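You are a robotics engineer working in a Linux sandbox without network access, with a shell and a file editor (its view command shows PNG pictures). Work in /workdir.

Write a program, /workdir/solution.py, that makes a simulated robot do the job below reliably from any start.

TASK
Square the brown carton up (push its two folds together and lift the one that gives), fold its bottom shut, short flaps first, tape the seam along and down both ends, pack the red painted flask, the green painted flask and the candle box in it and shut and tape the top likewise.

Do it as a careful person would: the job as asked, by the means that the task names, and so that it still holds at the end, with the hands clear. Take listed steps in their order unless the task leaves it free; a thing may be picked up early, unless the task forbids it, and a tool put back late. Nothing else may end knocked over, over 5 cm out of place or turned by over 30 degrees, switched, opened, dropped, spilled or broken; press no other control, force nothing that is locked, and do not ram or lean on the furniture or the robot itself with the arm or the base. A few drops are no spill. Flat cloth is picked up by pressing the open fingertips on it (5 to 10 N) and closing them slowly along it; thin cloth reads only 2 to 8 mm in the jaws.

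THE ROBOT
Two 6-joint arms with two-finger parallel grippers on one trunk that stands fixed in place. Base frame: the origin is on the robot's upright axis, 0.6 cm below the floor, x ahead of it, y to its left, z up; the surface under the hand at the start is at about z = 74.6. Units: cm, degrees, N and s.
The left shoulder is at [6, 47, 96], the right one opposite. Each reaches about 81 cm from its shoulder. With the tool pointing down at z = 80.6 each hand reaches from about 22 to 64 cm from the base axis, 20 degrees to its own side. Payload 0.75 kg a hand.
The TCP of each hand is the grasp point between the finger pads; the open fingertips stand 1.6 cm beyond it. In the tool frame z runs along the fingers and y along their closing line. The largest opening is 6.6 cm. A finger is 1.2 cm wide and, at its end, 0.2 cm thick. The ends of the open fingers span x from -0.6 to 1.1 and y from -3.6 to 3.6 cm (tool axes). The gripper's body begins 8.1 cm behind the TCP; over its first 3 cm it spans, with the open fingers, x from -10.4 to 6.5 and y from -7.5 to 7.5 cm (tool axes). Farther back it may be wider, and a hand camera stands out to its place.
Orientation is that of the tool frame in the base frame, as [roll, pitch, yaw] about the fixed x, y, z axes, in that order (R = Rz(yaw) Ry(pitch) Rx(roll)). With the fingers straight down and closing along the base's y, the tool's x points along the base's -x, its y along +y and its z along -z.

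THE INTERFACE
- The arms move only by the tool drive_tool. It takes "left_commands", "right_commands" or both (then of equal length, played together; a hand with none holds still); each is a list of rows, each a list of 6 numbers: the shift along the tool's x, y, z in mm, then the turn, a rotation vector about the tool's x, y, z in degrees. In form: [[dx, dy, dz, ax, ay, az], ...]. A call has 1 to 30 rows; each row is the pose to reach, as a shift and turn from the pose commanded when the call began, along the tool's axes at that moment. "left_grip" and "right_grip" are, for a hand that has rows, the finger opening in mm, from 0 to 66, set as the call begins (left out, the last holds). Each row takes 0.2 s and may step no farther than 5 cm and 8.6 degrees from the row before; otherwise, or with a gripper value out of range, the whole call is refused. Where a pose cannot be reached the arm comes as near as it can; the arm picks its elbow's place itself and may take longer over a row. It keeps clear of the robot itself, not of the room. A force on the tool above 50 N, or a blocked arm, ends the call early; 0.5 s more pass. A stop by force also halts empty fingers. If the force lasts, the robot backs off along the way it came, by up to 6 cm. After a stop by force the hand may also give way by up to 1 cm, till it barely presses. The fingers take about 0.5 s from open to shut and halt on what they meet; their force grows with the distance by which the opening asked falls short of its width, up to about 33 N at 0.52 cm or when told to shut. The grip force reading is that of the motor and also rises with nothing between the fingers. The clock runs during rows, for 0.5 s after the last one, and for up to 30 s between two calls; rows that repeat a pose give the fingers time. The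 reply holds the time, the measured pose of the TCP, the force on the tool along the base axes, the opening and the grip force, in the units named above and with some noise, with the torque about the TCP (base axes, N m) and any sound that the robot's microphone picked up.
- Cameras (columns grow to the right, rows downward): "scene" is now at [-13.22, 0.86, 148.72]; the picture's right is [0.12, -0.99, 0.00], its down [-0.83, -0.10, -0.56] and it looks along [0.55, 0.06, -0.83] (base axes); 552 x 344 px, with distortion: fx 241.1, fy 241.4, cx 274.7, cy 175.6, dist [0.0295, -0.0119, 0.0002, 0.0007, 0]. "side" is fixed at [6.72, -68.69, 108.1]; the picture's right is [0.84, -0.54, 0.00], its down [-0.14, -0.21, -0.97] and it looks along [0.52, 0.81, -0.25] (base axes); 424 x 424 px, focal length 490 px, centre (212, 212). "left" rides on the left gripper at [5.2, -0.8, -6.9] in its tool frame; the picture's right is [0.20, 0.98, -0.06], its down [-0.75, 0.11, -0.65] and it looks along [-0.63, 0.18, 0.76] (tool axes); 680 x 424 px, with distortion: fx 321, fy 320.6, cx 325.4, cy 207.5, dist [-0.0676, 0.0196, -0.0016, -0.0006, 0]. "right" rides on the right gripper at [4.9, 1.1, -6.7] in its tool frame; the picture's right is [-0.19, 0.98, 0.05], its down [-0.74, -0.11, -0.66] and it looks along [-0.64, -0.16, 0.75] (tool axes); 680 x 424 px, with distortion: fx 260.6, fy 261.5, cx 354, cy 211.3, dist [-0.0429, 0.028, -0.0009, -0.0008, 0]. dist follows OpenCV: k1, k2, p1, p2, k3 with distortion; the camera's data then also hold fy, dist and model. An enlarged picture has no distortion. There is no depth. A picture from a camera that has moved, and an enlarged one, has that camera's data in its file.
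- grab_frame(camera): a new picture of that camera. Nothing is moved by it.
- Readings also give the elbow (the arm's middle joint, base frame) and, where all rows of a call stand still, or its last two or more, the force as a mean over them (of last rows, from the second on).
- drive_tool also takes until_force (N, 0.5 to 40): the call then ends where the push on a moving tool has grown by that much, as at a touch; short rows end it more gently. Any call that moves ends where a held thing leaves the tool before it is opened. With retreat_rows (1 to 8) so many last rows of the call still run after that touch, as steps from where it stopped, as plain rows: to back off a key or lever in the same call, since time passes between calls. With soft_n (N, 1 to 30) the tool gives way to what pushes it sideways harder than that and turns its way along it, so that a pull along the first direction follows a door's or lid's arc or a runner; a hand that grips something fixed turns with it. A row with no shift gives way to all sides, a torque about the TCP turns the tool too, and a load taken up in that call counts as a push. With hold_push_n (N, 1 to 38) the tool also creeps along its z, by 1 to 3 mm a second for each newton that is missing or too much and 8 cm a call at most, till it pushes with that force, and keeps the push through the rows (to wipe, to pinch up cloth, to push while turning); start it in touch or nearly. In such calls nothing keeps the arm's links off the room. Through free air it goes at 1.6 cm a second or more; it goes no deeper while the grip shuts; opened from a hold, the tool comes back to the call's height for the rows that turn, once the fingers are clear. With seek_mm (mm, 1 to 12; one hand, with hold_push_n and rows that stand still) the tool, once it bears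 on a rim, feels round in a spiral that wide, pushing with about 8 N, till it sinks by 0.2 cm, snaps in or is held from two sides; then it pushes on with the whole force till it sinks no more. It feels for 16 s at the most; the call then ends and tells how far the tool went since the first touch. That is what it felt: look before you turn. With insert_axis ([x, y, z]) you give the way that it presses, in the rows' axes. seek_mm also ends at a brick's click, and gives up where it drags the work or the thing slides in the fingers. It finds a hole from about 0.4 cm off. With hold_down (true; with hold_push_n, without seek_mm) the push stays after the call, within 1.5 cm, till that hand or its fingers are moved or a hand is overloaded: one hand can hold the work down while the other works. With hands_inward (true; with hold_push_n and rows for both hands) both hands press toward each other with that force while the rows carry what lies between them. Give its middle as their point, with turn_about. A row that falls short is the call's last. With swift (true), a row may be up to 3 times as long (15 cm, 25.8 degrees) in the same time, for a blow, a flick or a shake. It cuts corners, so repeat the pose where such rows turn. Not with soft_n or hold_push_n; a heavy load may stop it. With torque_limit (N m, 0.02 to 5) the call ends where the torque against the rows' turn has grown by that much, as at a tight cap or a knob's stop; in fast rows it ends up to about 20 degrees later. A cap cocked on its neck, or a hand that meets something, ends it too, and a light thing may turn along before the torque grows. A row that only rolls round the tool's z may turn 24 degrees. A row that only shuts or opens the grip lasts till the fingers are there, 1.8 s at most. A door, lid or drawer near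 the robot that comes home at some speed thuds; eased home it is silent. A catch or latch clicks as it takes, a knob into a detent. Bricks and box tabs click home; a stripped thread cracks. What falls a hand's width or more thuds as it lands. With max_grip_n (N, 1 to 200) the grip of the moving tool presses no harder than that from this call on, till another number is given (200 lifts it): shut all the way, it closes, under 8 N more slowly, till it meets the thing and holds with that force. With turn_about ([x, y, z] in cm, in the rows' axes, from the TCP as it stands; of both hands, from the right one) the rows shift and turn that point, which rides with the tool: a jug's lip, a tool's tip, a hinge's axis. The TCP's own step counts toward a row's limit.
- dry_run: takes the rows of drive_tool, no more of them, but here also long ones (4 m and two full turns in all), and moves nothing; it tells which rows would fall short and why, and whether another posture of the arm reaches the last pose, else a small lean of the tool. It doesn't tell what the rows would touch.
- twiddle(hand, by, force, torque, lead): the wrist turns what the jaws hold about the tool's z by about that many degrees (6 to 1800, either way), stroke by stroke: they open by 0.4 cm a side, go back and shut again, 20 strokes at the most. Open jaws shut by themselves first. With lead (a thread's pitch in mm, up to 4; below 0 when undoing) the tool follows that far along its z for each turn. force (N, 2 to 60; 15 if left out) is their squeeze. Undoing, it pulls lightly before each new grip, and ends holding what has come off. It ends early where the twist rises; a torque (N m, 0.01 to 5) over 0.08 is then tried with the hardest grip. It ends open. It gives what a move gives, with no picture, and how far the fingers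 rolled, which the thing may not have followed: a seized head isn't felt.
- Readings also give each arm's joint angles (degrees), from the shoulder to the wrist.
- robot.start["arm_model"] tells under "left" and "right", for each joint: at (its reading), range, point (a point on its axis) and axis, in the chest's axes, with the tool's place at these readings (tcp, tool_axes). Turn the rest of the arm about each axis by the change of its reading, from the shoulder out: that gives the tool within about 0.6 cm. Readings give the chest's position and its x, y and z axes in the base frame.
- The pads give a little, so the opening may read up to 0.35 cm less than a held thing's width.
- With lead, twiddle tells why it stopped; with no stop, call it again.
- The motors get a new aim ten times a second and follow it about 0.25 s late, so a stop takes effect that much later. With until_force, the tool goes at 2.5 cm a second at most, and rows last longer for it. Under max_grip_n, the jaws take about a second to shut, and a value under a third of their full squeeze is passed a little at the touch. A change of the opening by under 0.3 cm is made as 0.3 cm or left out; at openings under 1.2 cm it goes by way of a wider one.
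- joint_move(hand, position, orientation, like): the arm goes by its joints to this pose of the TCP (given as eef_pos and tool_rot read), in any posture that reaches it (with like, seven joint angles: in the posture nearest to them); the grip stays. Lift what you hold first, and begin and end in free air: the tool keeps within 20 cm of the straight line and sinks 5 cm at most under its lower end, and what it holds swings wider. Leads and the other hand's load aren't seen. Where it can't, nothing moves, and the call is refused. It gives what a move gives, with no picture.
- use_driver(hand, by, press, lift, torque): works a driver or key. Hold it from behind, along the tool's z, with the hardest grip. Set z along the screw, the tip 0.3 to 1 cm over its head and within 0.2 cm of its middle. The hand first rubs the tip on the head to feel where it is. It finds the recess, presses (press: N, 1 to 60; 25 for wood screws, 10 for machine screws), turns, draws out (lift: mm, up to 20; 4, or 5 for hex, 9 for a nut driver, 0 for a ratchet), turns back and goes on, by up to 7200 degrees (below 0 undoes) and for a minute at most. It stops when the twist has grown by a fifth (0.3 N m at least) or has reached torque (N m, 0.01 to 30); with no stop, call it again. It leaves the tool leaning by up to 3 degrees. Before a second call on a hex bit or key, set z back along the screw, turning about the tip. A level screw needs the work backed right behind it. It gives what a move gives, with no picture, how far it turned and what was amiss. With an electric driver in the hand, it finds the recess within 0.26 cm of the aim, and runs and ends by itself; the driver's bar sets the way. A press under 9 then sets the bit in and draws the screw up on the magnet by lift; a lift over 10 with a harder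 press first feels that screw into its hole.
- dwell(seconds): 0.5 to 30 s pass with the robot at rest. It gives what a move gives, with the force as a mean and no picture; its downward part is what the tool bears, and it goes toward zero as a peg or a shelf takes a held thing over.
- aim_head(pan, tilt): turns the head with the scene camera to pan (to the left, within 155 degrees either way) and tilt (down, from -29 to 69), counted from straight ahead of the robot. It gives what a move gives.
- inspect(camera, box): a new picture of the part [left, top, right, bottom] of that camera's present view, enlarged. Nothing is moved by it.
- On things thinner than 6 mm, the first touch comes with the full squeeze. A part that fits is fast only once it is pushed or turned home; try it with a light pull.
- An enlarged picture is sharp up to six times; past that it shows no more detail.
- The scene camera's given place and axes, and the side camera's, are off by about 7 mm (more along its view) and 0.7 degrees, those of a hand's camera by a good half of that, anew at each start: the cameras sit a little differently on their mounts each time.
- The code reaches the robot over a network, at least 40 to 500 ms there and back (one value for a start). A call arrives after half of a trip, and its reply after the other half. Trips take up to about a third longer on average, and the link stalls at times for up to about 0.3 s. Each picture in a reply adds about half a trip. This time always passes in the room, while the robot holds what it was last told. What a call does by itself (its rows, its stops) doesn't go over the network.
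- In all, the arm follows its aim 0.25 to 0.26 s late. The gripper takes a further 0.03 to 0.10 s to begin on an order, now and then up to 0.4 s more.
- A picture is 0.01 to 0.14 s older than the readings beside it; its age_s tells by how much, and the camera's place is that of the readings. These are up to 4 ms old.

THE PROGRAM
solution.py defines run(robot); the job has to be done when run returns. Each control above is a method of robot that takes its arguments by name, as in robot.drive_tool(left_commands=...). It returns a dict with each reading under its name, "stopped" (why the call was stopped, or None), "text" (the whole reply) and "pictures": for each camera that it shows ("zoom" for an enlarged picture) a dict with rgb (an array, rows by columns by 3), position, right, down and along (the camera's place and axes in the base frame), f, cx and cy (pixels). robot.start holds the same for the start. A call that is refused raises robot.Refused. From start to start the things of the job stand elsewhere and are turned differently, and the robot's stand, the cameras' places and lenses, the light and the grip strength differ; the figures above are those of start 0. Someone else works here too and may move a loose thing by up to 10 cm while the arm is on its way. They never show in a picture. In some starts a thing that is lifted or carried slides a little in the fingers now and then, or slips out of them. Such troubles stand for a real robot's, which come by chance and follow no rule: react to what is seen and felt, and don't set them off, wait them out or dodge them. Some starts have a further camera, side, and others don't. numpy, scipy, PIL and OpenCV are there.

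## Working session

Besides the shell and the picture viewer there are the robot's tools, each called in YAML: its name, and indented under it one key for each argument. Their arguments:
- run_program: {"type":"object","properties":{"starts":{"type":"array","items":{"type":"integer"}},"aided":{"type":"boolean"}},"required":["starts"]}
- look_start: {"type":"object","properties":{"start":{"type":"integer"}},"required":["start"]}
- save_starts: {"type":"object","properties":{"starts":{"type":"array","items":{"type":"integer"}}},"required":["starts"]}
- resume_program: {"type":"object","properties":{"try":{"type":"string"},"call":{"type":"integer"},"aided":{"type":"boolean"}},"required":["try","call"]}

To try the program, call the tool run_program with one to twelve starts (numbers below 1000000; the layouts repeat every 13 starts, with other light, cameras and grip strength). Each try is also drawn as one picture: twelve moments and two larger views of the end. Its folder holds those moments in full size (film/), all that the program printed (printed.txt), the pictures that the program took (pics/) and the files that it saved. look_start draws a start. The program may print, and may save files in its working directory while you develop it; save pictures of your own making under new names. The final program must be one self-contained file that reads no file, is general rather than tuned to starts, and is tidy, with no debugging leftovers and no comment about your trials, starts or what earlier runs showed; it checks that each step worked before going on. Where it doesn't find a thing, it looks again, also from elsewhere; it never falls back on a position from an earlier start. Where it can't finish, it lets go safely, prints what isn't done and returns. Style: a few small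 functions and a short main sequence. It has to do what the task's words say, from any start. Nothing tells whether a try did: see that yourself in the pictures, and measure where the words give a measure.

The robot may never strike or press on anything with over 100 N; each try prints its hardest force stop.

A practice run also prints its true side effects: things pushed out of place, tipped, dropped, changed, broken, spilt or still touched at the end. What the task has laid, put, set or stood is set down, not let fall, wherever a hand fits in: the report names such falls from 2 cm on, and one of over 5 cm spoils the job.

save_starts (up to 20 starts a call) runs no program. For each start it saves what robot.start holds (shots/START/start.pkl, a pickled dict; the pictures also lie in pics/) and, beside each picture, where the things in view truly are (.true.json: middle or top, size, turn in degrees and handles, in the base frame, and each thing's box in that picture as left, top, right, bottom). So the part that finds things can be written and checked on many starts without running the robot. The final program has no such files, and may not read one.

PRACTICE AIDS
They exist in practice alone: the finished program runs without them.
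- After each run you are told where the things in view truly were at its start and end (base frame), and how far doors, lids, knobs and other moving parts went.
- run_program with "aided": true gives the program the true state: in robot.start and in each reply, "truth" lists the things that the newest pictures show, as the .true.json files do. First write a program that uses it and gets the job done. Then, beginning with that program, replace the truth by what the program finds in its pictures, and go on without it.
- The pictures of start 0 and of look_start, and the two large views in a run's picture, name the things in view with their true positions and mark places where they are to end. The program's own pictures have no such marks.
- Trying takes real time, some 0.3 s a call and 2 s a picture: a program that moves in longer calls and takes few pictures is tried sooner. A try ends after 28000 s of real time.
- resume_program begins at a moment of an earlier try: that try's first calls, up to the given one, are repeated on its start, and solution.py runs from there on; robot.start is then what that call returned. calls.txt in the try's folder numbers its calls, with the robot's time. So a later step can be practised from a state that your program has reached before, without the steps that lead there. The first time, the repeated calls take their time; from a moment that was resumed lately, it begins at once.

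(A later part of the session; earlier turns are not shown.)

View /tmp/a.png

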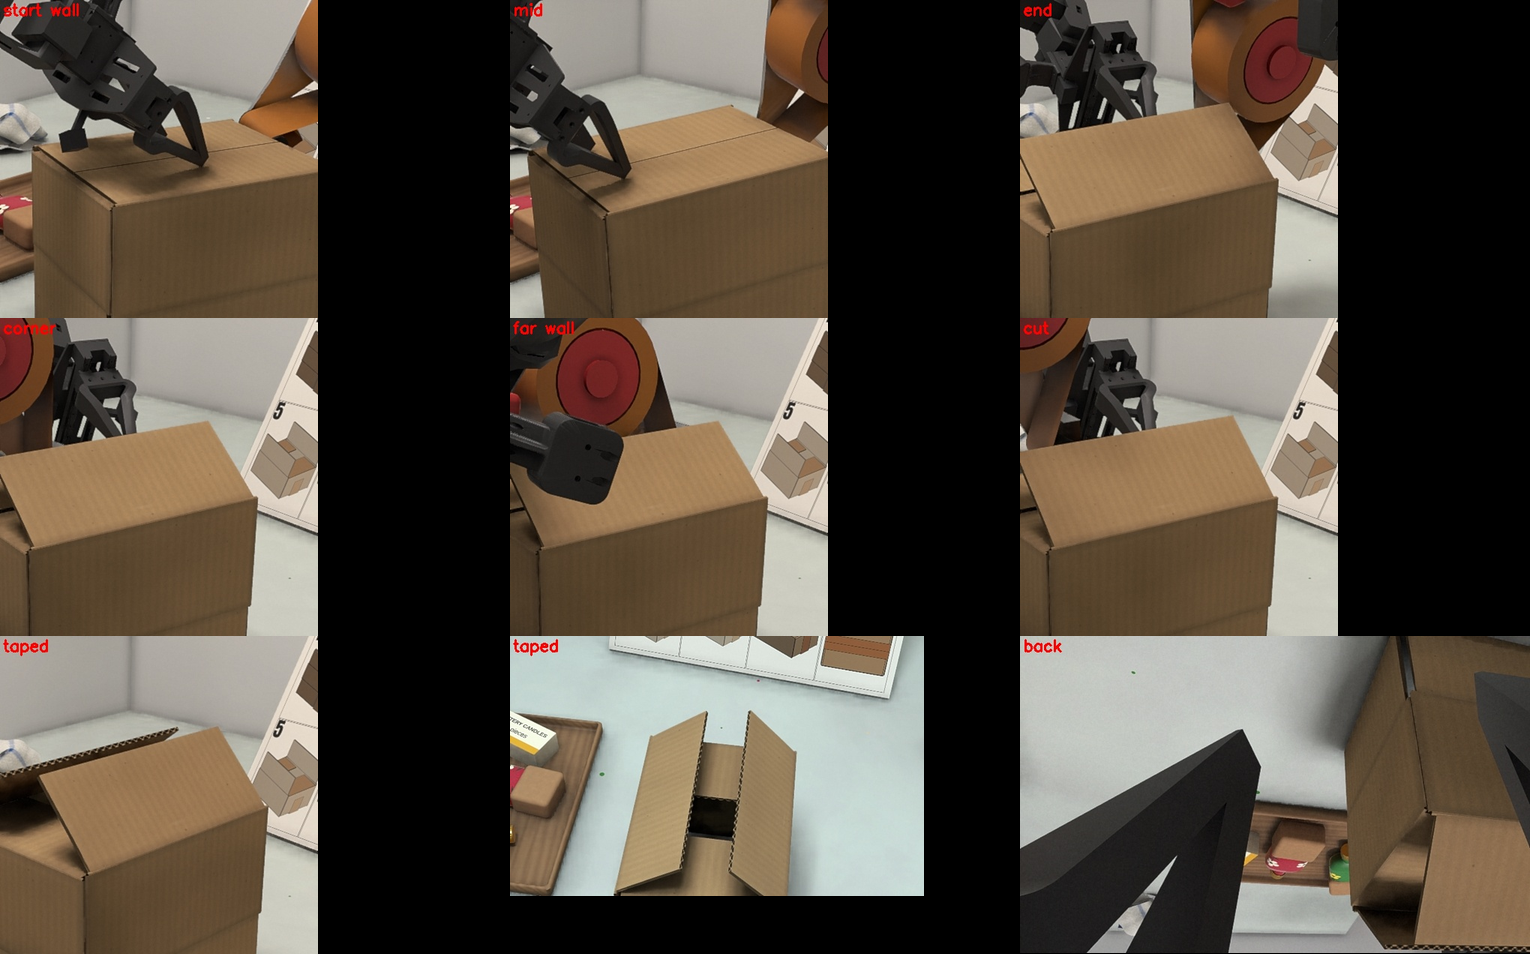

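```bash
cd /workdir && cat src/a_base.py
```

```text
import cv2
import numpy as np
from scipy.ndimage import gaussian_filter, map_coordinates
from scipy.optimize import least_squares
from scipy.spatial.transform import Rotation

# ---------------------------------------------------------------- geometry (cm, degrees, N)

X, Y, Z = np.eye(3)
NONE = np.zeros(3)
DOWN = np.diag([-1., 1, -1])
TIP = 1.6  # fingertips beyond the TCP
inv, norm = np.linalg.inv, np.linalg.norm


class Failed(Exception):
    """A step could not be done."""


def cosd(a):
    return np.cos(np.radians(a))


def sind(a):
    return np.sin(np.radians(a))


def wrap(a, period=360):
    return (a + period / 2) % period - period / 2


def heading(v):
    return np.degrees(np.arctan2(v[1], v[0]))


def rot(axis, a):
    return cv2.Rodrigues(np.radians(a) / norm(axis) * np.asarray(axis, float))[0]


def rotvec(R):
    return Rotation.from_matrix(R).as_rotvec(degrees=True)


def turned(v):
    return cv2.Rodrigues(np.radians(np.asarray(v, float)))[0]


def pose(p=NONE, R=np.eye(3)):
    T = np.eye(4)
    T[:3, :3], T[:3, 3] = R, p
    return T


def place(T, points):
    return np.asarray(points, float) @ T[:3, :3].T + T[:3, 3]


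def shift(T, d):
    return pose(d) @ T


def blend(A, B, k):
    return pose(A[:3, 3] + k * (B - A)[:3, 3], A[:3, :3] @ turned(k * rotvec(A[:3, :3].T @ B[:3, :3])))


def tips(frame, p, toward, tilt, roll=0):
    """TCP pose with the fingertips at p of a frame, pointing toward a heading, tilted from straight down."""
    return frame @ pose(p, rot(Z, toward) @ rot(Y, -tilt) @ DOWN @ rot(Z, roll)) @ pose(-TIP * Z)


# ---------------------------------------------------------------- the arms

SIDE = {"left": 1, "right": -1}
SHOULDER = {hand: np.array([6, 47 * s, 96.]) for hand, s in SIDE.items()}
UPPER, FORE, PALM, KINK = 30.58, 30., 20., 11.25
LOW = np.array([-175, -104, 22, -175, -105, -175.])
HIGH = np.array([175, 70, 178, 175, 126, 175.])
PLAY = np.array([.12, .84, .52, .27, .27, .25])  # how far friction leaves each joint behind
SAG = np.array([0, .6, .45, .65, .4, 0])  # droop for 30 cm of lever
STIFF = np.array([130, 400, 400, 120, 120, 15.])  # N cm a degree


def chain(hand, q):
    """TCP pose for six joint angles, and a point and the axis of each joint."""
    s, S = SIDE[hand], SHOULDER[hand]
    A = rot(Z, -s * q[0])
    E = S + UPPER * (A @ rot(Y, q[1] + KINK))[:, 2]
    C = A @ rot(Y, q[1] + q[2])
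    W = E + FORE * C[:, 2]
    D = C @ rot(Z, -s * q[3])
    G = D @ rot(Y, q[4]) @ rot(Z, -s * q[5])
    axes = [-s * Z, A[:, 1], A[:, 1], -s * C[:, 2], D[:, 1], -s * G[:, 2]]
    return pose(W + PALM * G[:, 2], G), np.array([S, S, E, W, W, W]), np.array(axes)


def forward(hand, q):
    return chain(hand, q)[0]


def inverse(hand, T, flip=False):
    """Joint angles for a TCP pose; flip takes the posture with the wrist bent the other way."""
    s = SIDE[hand]
    w = T[:3, 3] - PALM * T[:3, 2] - SHOULDER[hand]
    d = min(norm(w), UPPER + FORE - .01)
    rise = np.degrees(np.arctan2(norm(w[:2]), w[2]) - np.arccos((UPPER**2 + d * d - FORE**2) / (2 * UPPER * d)))
    bend = 180 - np.degrees(np.arccos((UPPER**2 + FORE**2 - d * d) / (2 * UPPER * FORE)))
    M = (rot(Z, heading(w)) @ rot(Y, rise + bend)).T @ T[:3, :3]
    a, b, c = heading(M[:, 2]), np.degrees(np.arccos(np.clip(M[2, 2], -1, 1))), heading([-M[2, 0], M[2, 1]])
    if flip:
        a, b, c = wrap(a + 180), -b, wrap(c + 180)
    return np.array([-s * heading(w), rise - KINK, bend + KINK, -s * a, b, -s * c])


def leeway(hand, way, flip):
    """Degrees by which a row of poses keeps off the joint limits and off the straight wrist."""
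    Q = np.array([inverse(hand, T, flip) for T in way])
    if len(Q) > 1 and abs(np.diff(Q, axis=0)).max() > 150:
        return -99.
    return min((Q - LOW).min(), (HIGH - Q).min(), abs(Q[:, 4]).min() - 5)


def best_leeway(hand, way):
    return max(leeway(hand, way, False), leeway(hand, way, True))


class Arm:
    """What is known of one arm and what it was last told."""

    def __init__(self, hand):
        self.hand = hand
        self.zero = np.zeros(6)  # true minus read joint angles
        self.trim = np.zeros(6)  # measured rest of the lag
        self.play = np.zeros(6)  # side of its friction band that each joint is on
        self.force, self.point = NONE, TIP * Z  # push on the work, and where on the tool it acts
        self.load, self.middle = 0., NONE  # weight carried, and where on the tool it acts
        self.goal = self.sent = None

    def command(self, q):
        """Pose to ask for so that the soft joints end up at q while they bear their loads."""
        q = q - self.zero
        T, points, axes = chain(self.hand, q)

        def torque(at, force):
            return (np.cross(at - points, force) * axes).sum(1)

        mass = np.array([(T[:3, 3] + points[3]) / 2] * 3 + [T[:3, 3]] * 3)
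        loads = torque(place(T, self.point), self.force) + torque(place(T, self.middle), self.load * Z)
        return forward(self.hand, q + SAG * torque(mass, Z) / 30 + loads / STIFF + self.play * PLAY + self.trim)


class Arms:
    """Moves the hands through true poses, making up for joint offsets, friction and give."""

    def __init__(self, robot):
        self.robot, self.heard = robot, []
        self.arm = {hand: Arm(hand) for hand in SIDE}
        self.now = robot.dwell(seconds=.5)
        for hand in SIDE:
            self.restart(hand)

    def read(self, hand):
        return np.delete(self.now[hand + "_joint angles"], 2)

    def at(self, hand):
        return forward(hand, self.read(hand) + self.arm[hand].zero)

    def goal(self, hand):
        return forward(hand, self.arm[hand].goal)

    def miss(self, hand):
        """From where the working point of the tool should be to where it is."""
        return place(self.at(hand) - self.goal(hand), self.arm[hand].point)

    def opening(self, hand):
        return self.now[hand + "_grip_width"]

    def restart(self, hand):
        """Go on from where the hand has got to."""
        arm = self.arm[hand]
        arm.force, arm.play, arm.trim = NONE, np.zeros(6), np.zeros(6)
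        arm.goal = self.read(hand) + arm.zero
        arm.sent = arm.command(arm.goal)

    def anchor(self, hand):
        """Give the present goal as an absolute pose, so that later rows count from a known one."""
        arm = self.arm[hand]
        T = arm.command(arm.goal)
        angles = Rotation.from_matrix(T[:3, :3]).as_euler("xyz", degrees=True)
        self.now = self.robot.joint_move(hand=hand, position=T[:3, 3].tolist(), orientation=angles.tolist(),
                                         like=np.insert(arm.goal - arm.zero, 2, 0).tolist())
        arm.sent = T

    def drive(self, rows, **options):
        """Play rows of (joint angles, push) for one hand or both."""
        count = max(map(len, rows.values()))
        for first in range(0, count, 30):
            for hand, way in rows.items():
                arm, commands = self.arm[hand], []
                back = inv(arm.sent)
                for i in range(first, min(first + 30, count)):
                    q, arm.force = way[min(i, len(way) - 1)]
                    arm.play = np.clip(arm.play + np.clip((q - arm.goal) / .1, -1.4, 1.4), -1, 1)
                    arm.goal, arm.sent = q, arm.command(q)
                    step = back @ arm.sent
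                    commands.append([*map(float, 10 * step[:3, 3]), *map(float, rotvec(step[:3, :3]))])
                options[hand + "_commands"] = commands
            self.now = self.robot.drive_tool(**options)
            self.heard += [line for line in self.now["text"].splitlines() if line.startswith("heard")]
            if self.now["stopped"]:
                for hand in rows:
                    self.restart(hand)
                raise Failed(f"the arm was stopped: {self.now['stopped']}")

    def move(self, left=None, right=None, step=2., turn=5., push=None, hold=0, **options):
        """Go in straight lines through one pose or a list; push gives a hand's force, for all or for each."""
        ways = {h: np.reshape(w, (-1, 4, 4)) for h, w in (("left", left), ("right", right)) if w is not None}
        forces = {h: np.reshape((push or {}).get(h, NONE), (-1, 3)) for h in ways}
        last = {h: (self.goal(h), self.arm[h].force) for h in ways}
        rows = {h: [] for h in ways}
        for i in range(max(map(len, ways.values()))):
            aims = {h: (ways[h][:i + 1][-1], forces[h][:i + 1][-1]) for h in ways}
            count = 1
            for h, (T, force) in aims.items():
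                change = inv(last[h][0]) @ T
                length = norm(change[:3, 3]) + norm(force - last[h][1]) / 4
                count = max(count, int(np.ceil(max(length / step, norm(rotvec(change[:3, :3])) / turn))))
            for h, (T, force) in aims.items():
                for k in np.linspace(0, 1, count + 1)[1:]:
                    q = inverse(h, blend(last[h][0], T, k), self.arm[h].goal[4] < 0)
                    rows[h].append((q, last[h][1] + k * (force - last[h][1])))
            last = aims
        self.drive({h: way + way[-1:] * hold for h, way in rows.items()}, **options)

    def sweep(self, hand, T, flip, point, step):
        """Rows that take a point of the tool straight to its place in T while the wrist joints turn evenly."""
        start, end = self.arm[hand].goal, inverse(hand, T, flip)
        a, b = place(self.goal(hand), point), place(T, point)
        count = int(max(norm(b - a) / step, abs(end - start).max() / (3 * step))) + 1
        while True:
            way = [start]
            for k in np.linspace(0, 1, count + 1)[1:]:
                q = start + k * (end - start)
                for _ in range(8):
                    now, points, axes = chain(hand, q)
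                    J = np.radians(np.cross(axes[:3], place(now, point) - points[:3])).T
                    miss = a + k * (b - a) - place(now, point)
                    q[:3] += np.linalg.solve(J.T @ J + 1e-3 * np.eye(3), J.T @ miss)
                    q[2] = max(q[2], min(LOW[2] + 6, start[2], end[2]))
                way.append(q)
            turns = [forward(hand, q)[:3, :3] for q in way]
            if max(norm(rotvec(A.T @ B)) for A, B in zip(turns, turns[1:])) < 6.5:
                return [(q, NONE) for q in way[1:]]
            count += count // 4 + 1

    def fly(self, left=None, right=None, step=3., point=NONE, **options):
        """Go through free air to the first of some poses, in the posture that suits them all."""
        rows = {}
        for hand, way in (("left", left), ("right", right)):
            if way is not None:
                way = np.reshape(way, (-1, 4, 4))
                flip = leeway(hand, way, False) < min(15, leeway(hand, way, True) - 1)
                rows[hand] = self.sweep(hand, way[0], flip, point, step)
        self.drive(rows, **options)
        for hand in rows:
            if abs(self.read(hand) + self.arm[hand].zero - self.arm[hand].goal).max() > 20:
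                self.anchor(hand)

    def grip(self, hand, mm, **options):
        self.drive({hand: [(self.arm[hand].goal, self.arm[hand].force)] * 4}, **{hand + "_grip": mm}, **options)

    def park(self, *hands, **options):
        """Take the hands out of the head camera's view of the work."""
        self.fly(**{h: pose([32, 40 * SIDE[h], 108], DOWN) for h in hands}, **options)
```

```bash
cd /workdir && cat src/c_steps.py && cat src/dbg.py && cat src/t2.py && cat mk.sh && cat fake.py
```

```text
# ---------------------------------------------------------------- shutting and taping

HALF = np.array([10.18, 7.68])  # the walls' middle planes
BOARD, FLAP, WALL = .36, 7.6, 9.1
ON_FLAPS, ON_BOTTOM = WALL + FLAP, WALL + BOARD / 2  # height of the upper creases over the table
GUN_GRIP = pose([-4.6, -1.87, .4], rot(Y, -27) @ DOWN)
ROLLER = np.array([14.5, -5.2, .1])
ROLL_PUSH = 7


def flap_axes(side, a):
    """Directions along a flap that is folded in by a, and out of its outer face."""
    return Z * cosd(a) - side * sind(a), side * cosd(a) + Z * sind(a)


def on_flap(side, a, r, off=BOARD / 2):
    """Point of the box frame r from a flap's crease and off its middle plane."""
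    along, out = flap_axes(side, a)
    return np.r_[side[:2] * HALF, -.35 * abs(side[0])] + r * along + off * out


def fold_short_flaps(arms, box):
    """Both hands push the short flaps in; the right one's open fingers end up holding both."""
    def left(a, off=.6, up=0, r=6.2, aside=2):
        return tips(box, on_flap(X, a, r, off) + [0, aside, up], 180, 52)

    def right(a, off=BOARD / 2, up=0):
        p = on_flap(-X, a, 6.6, off) + [3.3, 2, up]
        return tips(box, p, -90, np.interp(p[2], [0, 7], [0, 14]))

    def forces(side, angles):
        return [-box[:3, :3] @ flap_axes(side, a)[1] * min(4, a / 5) for a in angles]

    arms.fly([left(0, 2.5, 7), left(95)], [right(0, 2.5, 4), right(90)], left_grip=0, right_grip=66)
    arms.move(left(0, 2.5), right(0, 2.5), step=1.)
    A = [0, 12, 25, 38, 50]
    arms.move([left(a) for a in A], [right(a) for a in A], step=.5, push={"left": forces(X, A), "right": forces(-X, A)})
    dbg('short 50')
    A = [65, 80, 100]
    arms.move(left=[left(a) for a in A], step=.7, push={"left": forces(X, A)})
    arms.move(left=[left(70), left(40), left(40, r=5, aside=-1)], step=1.2)
    A = [60, 80, 95]
    arms.move(left=[left(a, r=5, aside=-1) for a in A], step=.7, push={"left": forces(X, A)})
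    dbg('reseat')
    A = [65, 80, 90]
    arms.move(right=[right(a) for a in A], step=.7, push={"right": forces(-X, A)})
    dbg('short 90')
    arms.move(left=shift(left(95, up=3, r=5, aside=-1), 9 * box[:3, 0]), right=right(90), push={"right": -6 * Z}, step=1.2)


def brace(box, s, tilt, a=90, off=BOARD / 2):
    """Pose of the open left hand with one fingertip on the left flap and, once that is flat, one on its wall."""
    p = on_flap(-Y, a, 6.6 * cosd(tilt) - BOARD, off) + [s, -3.3 * cosd(tilt), -3.3 * sind(tilt)]
    return tips(box, p, 90, tilt, 90)


def fold_long_flaps(arms, box):
    """The left hand folds its flap over the held short ones by a pinch; the right hand pushes the other down."""
    def pinch(a, back=0):
        along, out = flap_axes(-Y, a)
        z = -X * sind(60) - along * cosd(60)
        return box @ pose(on_flap(-Y, a, 5.8, 0) + (6.5 + back) * X, np.c_[np.cross(out, z), out, z])

    def left(*angle):
        return brace(box, 7, 42, *angle)

    def right(a, off=.6, up=0):
        return tips(box, on_flap(Y, a, 6.4 - a / 90, off) + [5, 0, up], -85, 55)

    R = box[:3, :3]
    if not SKIP:
        arms.fly(left=[pinch(0, 8), pinch(62)], left_grip=45)
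        arms.move(left=pinch(0), step=1.)
        arms.grip("left", 0)
        A = [15, 30, 45, 62]
        arms.move(left=[pinch(a) for a in A], push={"left": [-4 * R @ sum(flap_axes(-Y, a)) for a in A]}, step=.7)
        dbg('long 1')
        arms.move(left=pinch(36), step=.7)
        arms.grip("left", 30)
        arms.move(left=pinch(36, 8))
    arms.fly(left=[shift(left(15, 2), 7 * R[:, 0]), left(90)], left_grip=66)
    arms.move(left=left(15, 2))
    dbg('ready')
    A = [30, 45, 60, 75, 90]
    arms.move(left=[left(a) for a in A], push={"left": [(30 - a) / 8 * R @ flap_axes(-Y, a)[1] for a in A]}, step=.7)
    arms.move(left=left(90), push={"left": -12 * Z}, step=.7)
    dbg('long 1 flat')
    arms.move(right=tips(box, [-3, 2, 10], -90, 20))
    arms.fly(right=[right(0, 2.5, 5), right(90)], right_grip=0)
    arms.move(right=right(0, 2.5))
    for A in [0,7, 15], [30], [45], [60], [75, 90]:
        push = np.array([-min(6, a / 2) * R @ flap_axes(Y, a)[1] for a in A])
        arms.move(left(90), [right(a) for a in A], step=.6, push={"left": -push * [1, 1, 0] - 12 * Z, "right": push})
        dbg(str(A[-1]))
    arms.move(right=right(90), push={"right": -10 * Z}, hold=8)
    dbg('both flat')
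    arms.move(*[shift(arms.goal(h), R @ [0, -6 * s, 10]) for h, s in SIDE.items()], step=1.2)


def gun_at(box, s, z, lean):
    """TCP pose with the roller's axis at s along the seam and z over the creases, the gun leaning forward."""
    R = rot(Y, lean) @ np.c_[-Z, -X, Y]
    return box @ pose([s, 0, z] - R @ ROLLER, R) @ GUN_GRIP


def take_gun(arms, gun):
    G = gun @ GUN_GRIP
    arms.fly(right=[shift(G, 12 * Z), G], right_grip=50)
    arms.move(right=shift(G, 3 * Z))
    arms.move(right=shift(G, .3 * Z), step=.7)
    arms.grip("right", 0)
    arm = arms.arm["right"]
    arm.load, arm.middle, arm.point = 5, np.array([-4, 1.9, 2]), place(inv(GUN_GRIP), ROLLER)
    arms.move(right=shift(G, 4 * Z), step=.8)
    arms.move(right=shift(G, 30 * Z))


def put_gun_back(arms, gun):
    G = gun @ GUN_GRIP
    arms.fly(right=[shift(G, 34 * Z), G], step=2.)
    arms.move(right=shift(G, 4 * Z))
    arms.move(right=G, step=.6)
    arm = arms.arm["right"]
    arm.load, arm.point = 0, TIP * Z
    arms.move(right=G)
    arms.grip("right", 50)
    arms.move(right=shift(G, 12 * Z))


def roll_tape(arms, box, normal, first, last):
    """Press the roller on a face and roll it along; gives the box frame moved to where the face was felt."""
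    normal, heard = box[:3, :3] @ normal, len(arms.heard)
    push = {"right": -ROLL_PUSH * normal}
    arms.move(right=gun_at(box, *first), step=.6)
    arms.move(right=gun_at(box, *first), push=push, step=.5)
    print('# felt', fm(box[:3,:3].T@arms.miss("right")))
    box = shift(box, normal * (normal @ arms.miss("right")))
    arms.move(right=[gun_at(box, *first), gun_at(box, *last)], push=push, step=.5)
    print('# rolled', fm(box[:3,:3].T@arms.miss("right")))
    return box


def tape_seam(arms, box):
    """One strip from the far end wall along the seam and down the near one, while the left hand holds the box."""
    def hover(*points):
        arms.move(right=[gun_at(felt, *p) for p in points], step=.8)

    def straddle(s, z=.6):
        return tips(box, [s, 0, z], 180, 50)

    end, top, foot, R = HALF[0] + BOARD / 2 + 1.2, BOARD / 2 + 1.2, -5.3, box[:3, :3]
    felt, hold = box, brace(box, 2, 60)
    if not SKIP:
        arms.fly(left=[straddle(-1, 11), straddle(-1), straddle(6.5)], left_grip=66)
        arms.move(left=straddle(-1, 6.5))
    arms.move(left=straddle(-1), push={"left": -24 * Z}, step=.7)
    arms.fly(right=[gun_at(box, *p) for p in [(-end - 3, 5, -10), (-end, foot, -18), (0, top, -10)]], step=2.)
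    hover((-end - 1.5, foot, -18))
    felt = roll_tape(arms, felt, -X, (-end, foot, -18), (-end, 0, -18))
    dbg('start wall')
    hover((-end - .3, 0, -18), (-end - .3, top + 1.5, -10), (-8.3, top + 1.5, -10))
    arms.move(left=straddle(6.5), push={"left": -14 * Z}, step=.7)
    felt = roll_tape(arms, felt, Z, (-8.3, top, -10), (0, top, -10))
    dbg('mid')
    arms.move(left=straddle(6.5, 7), step=1.2)
    arms.fly(left=[shift(hold, R @ [3, -3, 9]), hold], step=2.)
    arms.move(left=shift(hold, R @ [0, -1, 1]))
    arms.move(left=[hold, hold], push={"left": [NONE, -20 * Z]}, step=.7)
    felt = roll_tape(arms, felt, Z, (0, top, -10), (9.2, top, -10))
    dbg('end')
    hover((9.2, top + 1.5, -10))
    arms.drive({"right": arms.sweep("right", gun_at(felt, end + 1.2, top + 1, 55), True, arms.arm["right"].point, 1.)})
    dbg('corner')
    hover((end + 1.2, -.6, 55))
    felt = roll_tape(arms, felt, X, (end, -.6, 55), (end, foot, 55))
    dbg('far wall')
    hover((end + 2, foot, 55), (end + 6, top + 6, 45))
    dbg('cut')
    arms.move(left=shift(hold, R @ [0, -6, 8]))
    arms.park("left")


def turn_over(arms, box, spot):
    """Lift the box between the hands, roll it half a turn about the left fingertip and set it on its bottom."""
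    def hands(frame, a=0, gap=0.):
        rolled, wall = frame @ pose(R=rot(Y, a)), (HALF[1] + BOARD + gap) * Y
        return tips(frame, -wall, 90, 75), tips(rolled, wall + 1.5 * Z, -90, 75 + abs(a) / 6, 180)

    def carry(way, step):
        squeeze = .88 * np.array([place(right, TIP * Z) - place(left, TIP * Z) for left, right in way])
        arms.move(*zip(*way), step=step, turn=4., push={"left": squeeze, "right": -squeeze})

    start, end = shift(box, -8.3 * Z), shift(spot, (8.3 + BOARD / 2) * Z)
    ways = [[hands(start)] + [hands(shift(blend(start, end, k), 7 * Z), a * k) for k in np.linspace(0, 1, 19)]
            + [hands(end, a)] for a in (180, -180)]
    a, way = max(zip((180, -180), ways), key=lambda w: best_leeway("right", [pair[1] for pair in w[1]]))
    print('#', [np.round(list(map(best_leeway, SIDE, zip(*way)))) for way in ways])
    arms.fly(*zip(hands(shift(start, 17 * Z), gap=6), *way), left_grip=0, right_grip=66)
    arms.move(*hands(start, gap=2))
    arms.move(*way[0], step=.7)
    carry(way[:1], .5)
    carry(way[1:2], .8)
    dbg('lift')
    carry(way[2:11], 1.)
    carry(way[11:-1], 1.)
    carry(way[-1:], .6)
    dbg('down')
    arms.move(*hands(end, a, 2), step=.7)
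    arms.move(*hands(shift(end, 17 * Z), a, 7))
    arms.park(*SIDE)


def stand_up(arms, tube, spot):
    """Pinch the upper bottom flap of the lying tube and stand the tube at the spot, bottom up."""
    grip = pose([3, -8.3, HALF[1]], rot(Z, 20) @ np.c_[X, -Z, Y])
    end = spot @ pose((ON_FLAPS - WALL / 2) * Z, rot(X, -90))
    yaw = wrap(heading(spot[:3, 0]) - heading(tube[:3, 0]))
    a, b = tube[:3, 3] + 8 * Z, end[:3, 3] + 3 * Z
    way = [tube] + [pose(a + k * (b - a), rot(Z, k * yaw) @ tube[:3, :3] @ rot(X, -90 * min(1, 1.5 * k)))
                    for k in np.linspace(0, 1, 13)] + [end]
    grip = max((grip @ pose(R=rot(Z, a)) for a in (0, 180)), key=lambda g: best_leeway("right", [T @ g for T in way]))
    way = [T @ grip for T in way]
    print('#', best_leeway("right", way))
    before = shift(way[0], -6 * tube[:3, 1])
    arms.fly(right=[shift(before, 12 * Z), before] + way, right_grip=40)
    arms.move(right=before)
    arms.move(right=way[0], step=1.2)
    arms.grip("right", 0)
    arms.move(right=way[1], step=1.)
    arms.move(right=way[2:-1])
    arms.move(right=shift(way[-1], .1 * Z), step=.6)
    dbg('stood')
    arms.grip("right", 25)
    arms.move(right=shift(way[-1], 8 * Z))
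    arms.park("right")


# ---- debugging
import pickle,os,json
np.set_printoptions(precision=2,suppress=True,linewidth=200)
def fm(v,n=1): return ','.join('-' if x is None else f'{x:.{n}f}' for x in v) if v is not None else 'None'
def dproject(pic,P):
    P=np.atleast_2d(P)-pic['position']; z=P@pic['along']
    return np.c_[pic['cx']+pic['f']*(P@pic['right'])/z,pic['cy']+pic['f']*(P@pic['down'])/z]
BASE=0; STATE=None; STATES={}; KEEP={}
class Spy:
    def __init__(s,robot):
        s.robot=robot; s.start=robot.start; s.Refused=robot.Refused; s.truth={}; s.pics={}; s.note(robot.start); s.arms=None; s.n=BASE; s.snd=''
    def note(s,r):
        for t in r.get('truth') or []: s.truth[t['name'].replace('brown carton ','')]=t
        s.pics.update(r.get('pictures',{}))
        if r.get('stopped'): print('  STOPPED',r['stopped'])
        for l in r['text'].split('\n'):
            if l.startswith('heard'): s.snd=getattr(s,'snd','')+l[6:]
            elif not l.startswith(('time_s','left_','right_','chest','head pan','left joints','right joints')) and 'of its own' not in l and l.strip() not in('','taken'): print('  TXT',l[:200])
        return r
    def __getattr__(s,n):
        def f(**k):
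            s.n+=1
            if n=='joint_move': print('  jm',k['hand'])
            r=s.note(getattr(s.robot,n)(**k))
            if s.arms:
                STATES[s.n]=pickle.dumps(({h:vars(a) for h,a in s.arms.arm.items()},{k:vars(v) if hasattr(v,'__dict__') else v for k,v in KEEP.items()}))
                pickle.dump(STATES,open('states.pkl','wb'))
            return r
        return f
    def zoom(s,cam,P,rad):
        if cam not in s.pics or cam in SIDE:
            try: s.grab_frame(camera=cam)
            except s.Refused: return s.zoom('scene',P,rad)
        pic=s.pics[cam]; u,v=dproject(pic,np.array(P,float))[0]; H,W=pic['rgb'].shape[:2]
        r=rad*pic['f']/((np.array(P)-pic['position'])@pic['along'])
        try: return s.inspect(camera=cam,box=[max(0,int(u-r*W/H)),max(0,int(v-r)),min(W,int(u+r*W/H)),min(H,int(v+r))])['pictures']['zoom']
        except s.Refused: pass
_drive=Arms.drive
def drive(self,rows,**k):
    for h,w in rows.items():
        Q=np.array([self.arm[h].goal]+[q for q,f in w])-self.arm[h].zero
        m=np.minimum(Q-LOW,HIGH-Q); i=m.min(1).argmin()
        if m.min()<3 or abs(np.diff(Q,axis=0)).max()>25:
            import traceback; print('# LIMIT',h,fm(Q[i],0),'jump %.0f'%abs(np.diff(Q,axis=0)).max(),[t.line[:60] for t in traceback.extract_stack()[-4:-2]])
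    return _drive(self,rows,**k)
Arms.drive=drive
ZOOM=['side',np.array([41,-3,88.]),22]
def dbg(tag,pic=True):
    s=SPY; a=s.arms
    if pic and ZOOM[0]:
        p=s.zoom(*ZOOM)
        if p: im=p['rgb'][...,::-1].copy(); cv2.putText(im,tag,(4,20),0,.7,(0,0,255),2); cv2.imwrite(f'd{s.n:04d}.jpg',im)
    t=s.truth; c=t.get('brown carton',{})
    print(f'{tag} [{s.n}] C',fm(c.get('centre')),c.get('yaw'),c.get('tilt'),'W',fm([t.get('right wall',t.get('left wall',{})).get('now')],0),*[fm([t.get(f'{n} {m} flap',{}).get('now') for n in('left','right','front','back')],0) for m in('bottom','top')],*['e'+fm((a.at(h)-a.goal(h))[:3,3]) for h in SIDE],slip(),s.snd); s.snd=''
def slip():
    a=SPY.arms; g=SPY.truth.get('red tape gun')
    if not(g and a.arm['right'].load>3): return ''
    M=inv(a.at('right')@inv(GUN_GRIP))
    return 'slip '+fm(place(M,g['centre']))+' h '+(fm(place(M,g['handles'][0])-[-9.3,-1.87,0]) if g.get('handles') else '')+f" g{a.opening('right')}"
def true_carton():
    s=SPY; s.truth={k:v for k,v in s.truth.items() if 'wall' not in k and 'flap' not in k and k!='brown carton'}; s.grab_frame(camera='scene'); t=s.truth
    for f in('first.pkl','last.pkl')[os.path.exists('first.pkl'):]: pickle.dump(dict(s.arms.now,truth=list(t.values()),pictures=s.pics),open(f,'wb'))
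    th=[t[n]['now'] if n!='back wall' else 180-t[n]['now'] for n in('left wall','right wall','back wall') if n in t]; th=th[0] if th else 90
    e=np.array([cosd(th),0,sind(th)]); r=10*X+.18*np.array([sind(th),0,-cosd(th)])
    W={'front':-7.5*e-.18*Z,'back':7.5*e+.18*Z,'right':r,'left':-r}; A=[];B=[]
    if 'brown carton' in t: A.append(W['front']); B.append(t['brown carton']['centre'])
    for n,w in W.items():
        if n+' wall' in t: A.append(w); B.append(t[n+' wall']['centre'])
        for m,k in(('top',1),('bottom',-1)):
            if f'{n} {m} flap' in t: A.append(w+k*Y*(4.2 if n in('left','right') else 4.55)); B.append(t[f'{n} {m} flap']['pivot'])
    A=np.array(A); B=np.array(B); R=Rotation.align_vectors(B-B.mean(0),A-A.mean(0))[0].as_matrix()
    return pose(B.mean(0)-R@A.mean(0),R),th
def true_box():
    C,th=true_carton(); yaw=160+wrap(heading(C[:3,0])-160,180)
    return pose(C[:3,3]+4.55*Z,rot(Z,yaw))
def begin(robot,zero=None):
    global SPY
    SPY=Spy(robot); arms=SPY.arms=Arms(SPY)
    if zero:
        for h in SIDE: arms.arm[h].zero=np.array(zero[h]); arms.restart(h)
    if STATE:
        a,k=pickle.loads(STATE); KEEP.update(k)
        for h in SIDE: vars(arms.arm[h]).update(a[h])
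    else:
        for h in SIDE: arms.anchor(h)
    return arms
DQ2={'left':[-.2,.4,-.5,1.8,-.8,-5.2],'right':[.1,.4,-.5,-.6,.8,1.9]}
SKIP=0
SKIP=1
def run(robot):
    arms=begin(robot,DQ2); table=74.9; fake=hasattr(type(robot),'fake')
    spot=pose([41,-3.3,table],rot(Z,154)); gun=pose([47.0,-41.7,77.8],rot(Z,-9))
    box=pose([40.1,-3.6,91.6],rot(Z,153)); ZOOM[1:]=place(box,[2,0,0]),13; SPY.grab_frame(camera='scene')
    tape_seam(arms,box); put_gun_back(arms,gun); arms.park('right'); dbg('taped'); ZOOM[0]='scene'; dbg('taped')
    arms.fly(right=tips(box,[-15,14,6],-40,20))
    ZOOM[:]='right',place(box,[-10,0,-2]),9; dbg('back'); arms.park('right')
#!/bin/bash
# mk.sh [test.py] [RUN CALL] : dev build of solution.py = src/[a-f]_*.py + dbg + test (+ arm state of that moment)
cd /workdir; cat src/[a-f]_*.py src/dbg.py ${1:-src/t.py} > solution.py
if [ -n "$3" ]; then python3 - "$2" "$3" >> solution.py <<'PY'
import sys,glob,pickle
f=glob.glob(f'/workdir/runs/{sys.argv[1]}*/states.pkl'); S=pickle.load(open(f[0],'rb')) if f else {}
print(f'BASE={sys.argv[2]}; STATE={S.get(int(sys.argv[2]))!r}')
if int(sys.argv[2]) not in S: print('no state',file=sys.stderr)
PY
fi
python3 -m py_compile solution.py
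import sys,pickle,runpy,os,glob,io,contextlib,numpy as np
G=runpy.run_path('/workdir/solution.py'); g=G['run'].__globals__
class Fake:
    fake=1
    class Refused(Exception): pass
    def __init__(s,f):
        s.r=pickle.load(open(f,'rb')); s.r['text']=''; s.r['stopped']=None; s.start=s.r
        for k in('zoom','left','right','side'): s.r['pictures'].setdefault(k,s.r['pictures']['scene'])
    def out(s):
        r=dict(s.r); a=g['SPY'].arms if 'SPY' in g else None
        if a:
            for h,arm in a.arm.items(): r[h+'_joint angles']=np.insert(arm.goal-arm.zero,2,0)
        return r
    def drive_tool(s,**k):
        for h in('left','right'):
            if h+'_commands' in k:
                d=np.array([[0]*6]+k[h+'_commands']); R=[g['turned'](v) for v in d[:,3:]]
                a=max(np.linalg.norm(g['rotvec'](A.T@B)) for A,B in zip(R,R[1:])); l=np.linalg.norm(np.diff(d[:,:3],axis=0),axis=1).max()
                if a>8.5 or l>49: import traceback; print('# ROW',h,round(a,1),round(l),[t.line[:60] for t in traceback.extract_stack()[-7:-5]])
        return s.out()
    def __getattr__(s,n): return lambda **k:s.out()
os.chdir('/tmp'); o=io.StringIO()
try:
    with contextlib.redirect_stdout(o): G['run'](Fake('/workdir/shots/2/start.pkl'))
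except Exception as e:
    import traceback; print([t.line[:110] for t in traceback.extract_tb(e.__traceback__)[1:]],repr(e))
print('\n'.join(l for l in o.getvalue().split('\n') if l.startswith('#')))
```

```bash
cd /workdir; ls runs | tail -30; cat src/t_all.py
```

```text
027_start2
028_start2
029_start2
030_start2
031_start2
032_start2
033_start2
034_start2
035_start2
036_start2
037_start2
038_start2
039_start2
040_start2
041_start2
042_start2
043_start2
044_start2
045_start2
046_start2
047_start2
048_start2
049_start2
050_start2
051_start2
052_start2
053_start2
054_start2
055_start2
056_start2
def run(robot):
    arms=begin(robot,DQ2); table=74.9; fake=hasattr(type(robot),'fake')
    spot=pose([41,-3.3,table],rot(Z,160)); gun=pose([47.0,-41.7,77.8],rot(Z,-9))
    see=lambda z: shift(spot,z*Z) if fake else true_box()
    arms.move(*[shift(arms.goal(h),max(0,104-arms.goal(h)[2,3])*Z) for h in SIDE]); arms.park(*SIDE)
    tube=pose([45,-2,82.8],rot(Z,-90)) if fake else true_carton()[0]
    stand_up(arms,tube,spot)
    box=see(ON_FLAPS); print('# box',fm(box[:3,3]),heading(box[:3,0]))
    fold_short_flaps(arms,box); fold_long_flaps(arms,box); arms.park(*SIDE); dbg('folded')
    box=see(ON_FLAPS); print('# box',fm(box[:3,3]),heading(box[:3,0]))
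    take_gun(arms,gun); tape_seam(arms,box); put_gun_back(arms,gun); arms.park('right'); dbg('taped')
    box=see(ON_FLAPS); print('# box',fm(box[:3,3]),heading(box[:3,0]))
    turn_over(arms,box,spot); dbg('over')
    if fake:
        box=see(ON_BOTTOM); print('# low'); fold_short_flaps(arms,box); fold_long_flaps(arms,box); arms.park(*SIDE);take_gun(arms,gun); tape_seam(arms,box); put_gun_back(arms,gun)
```

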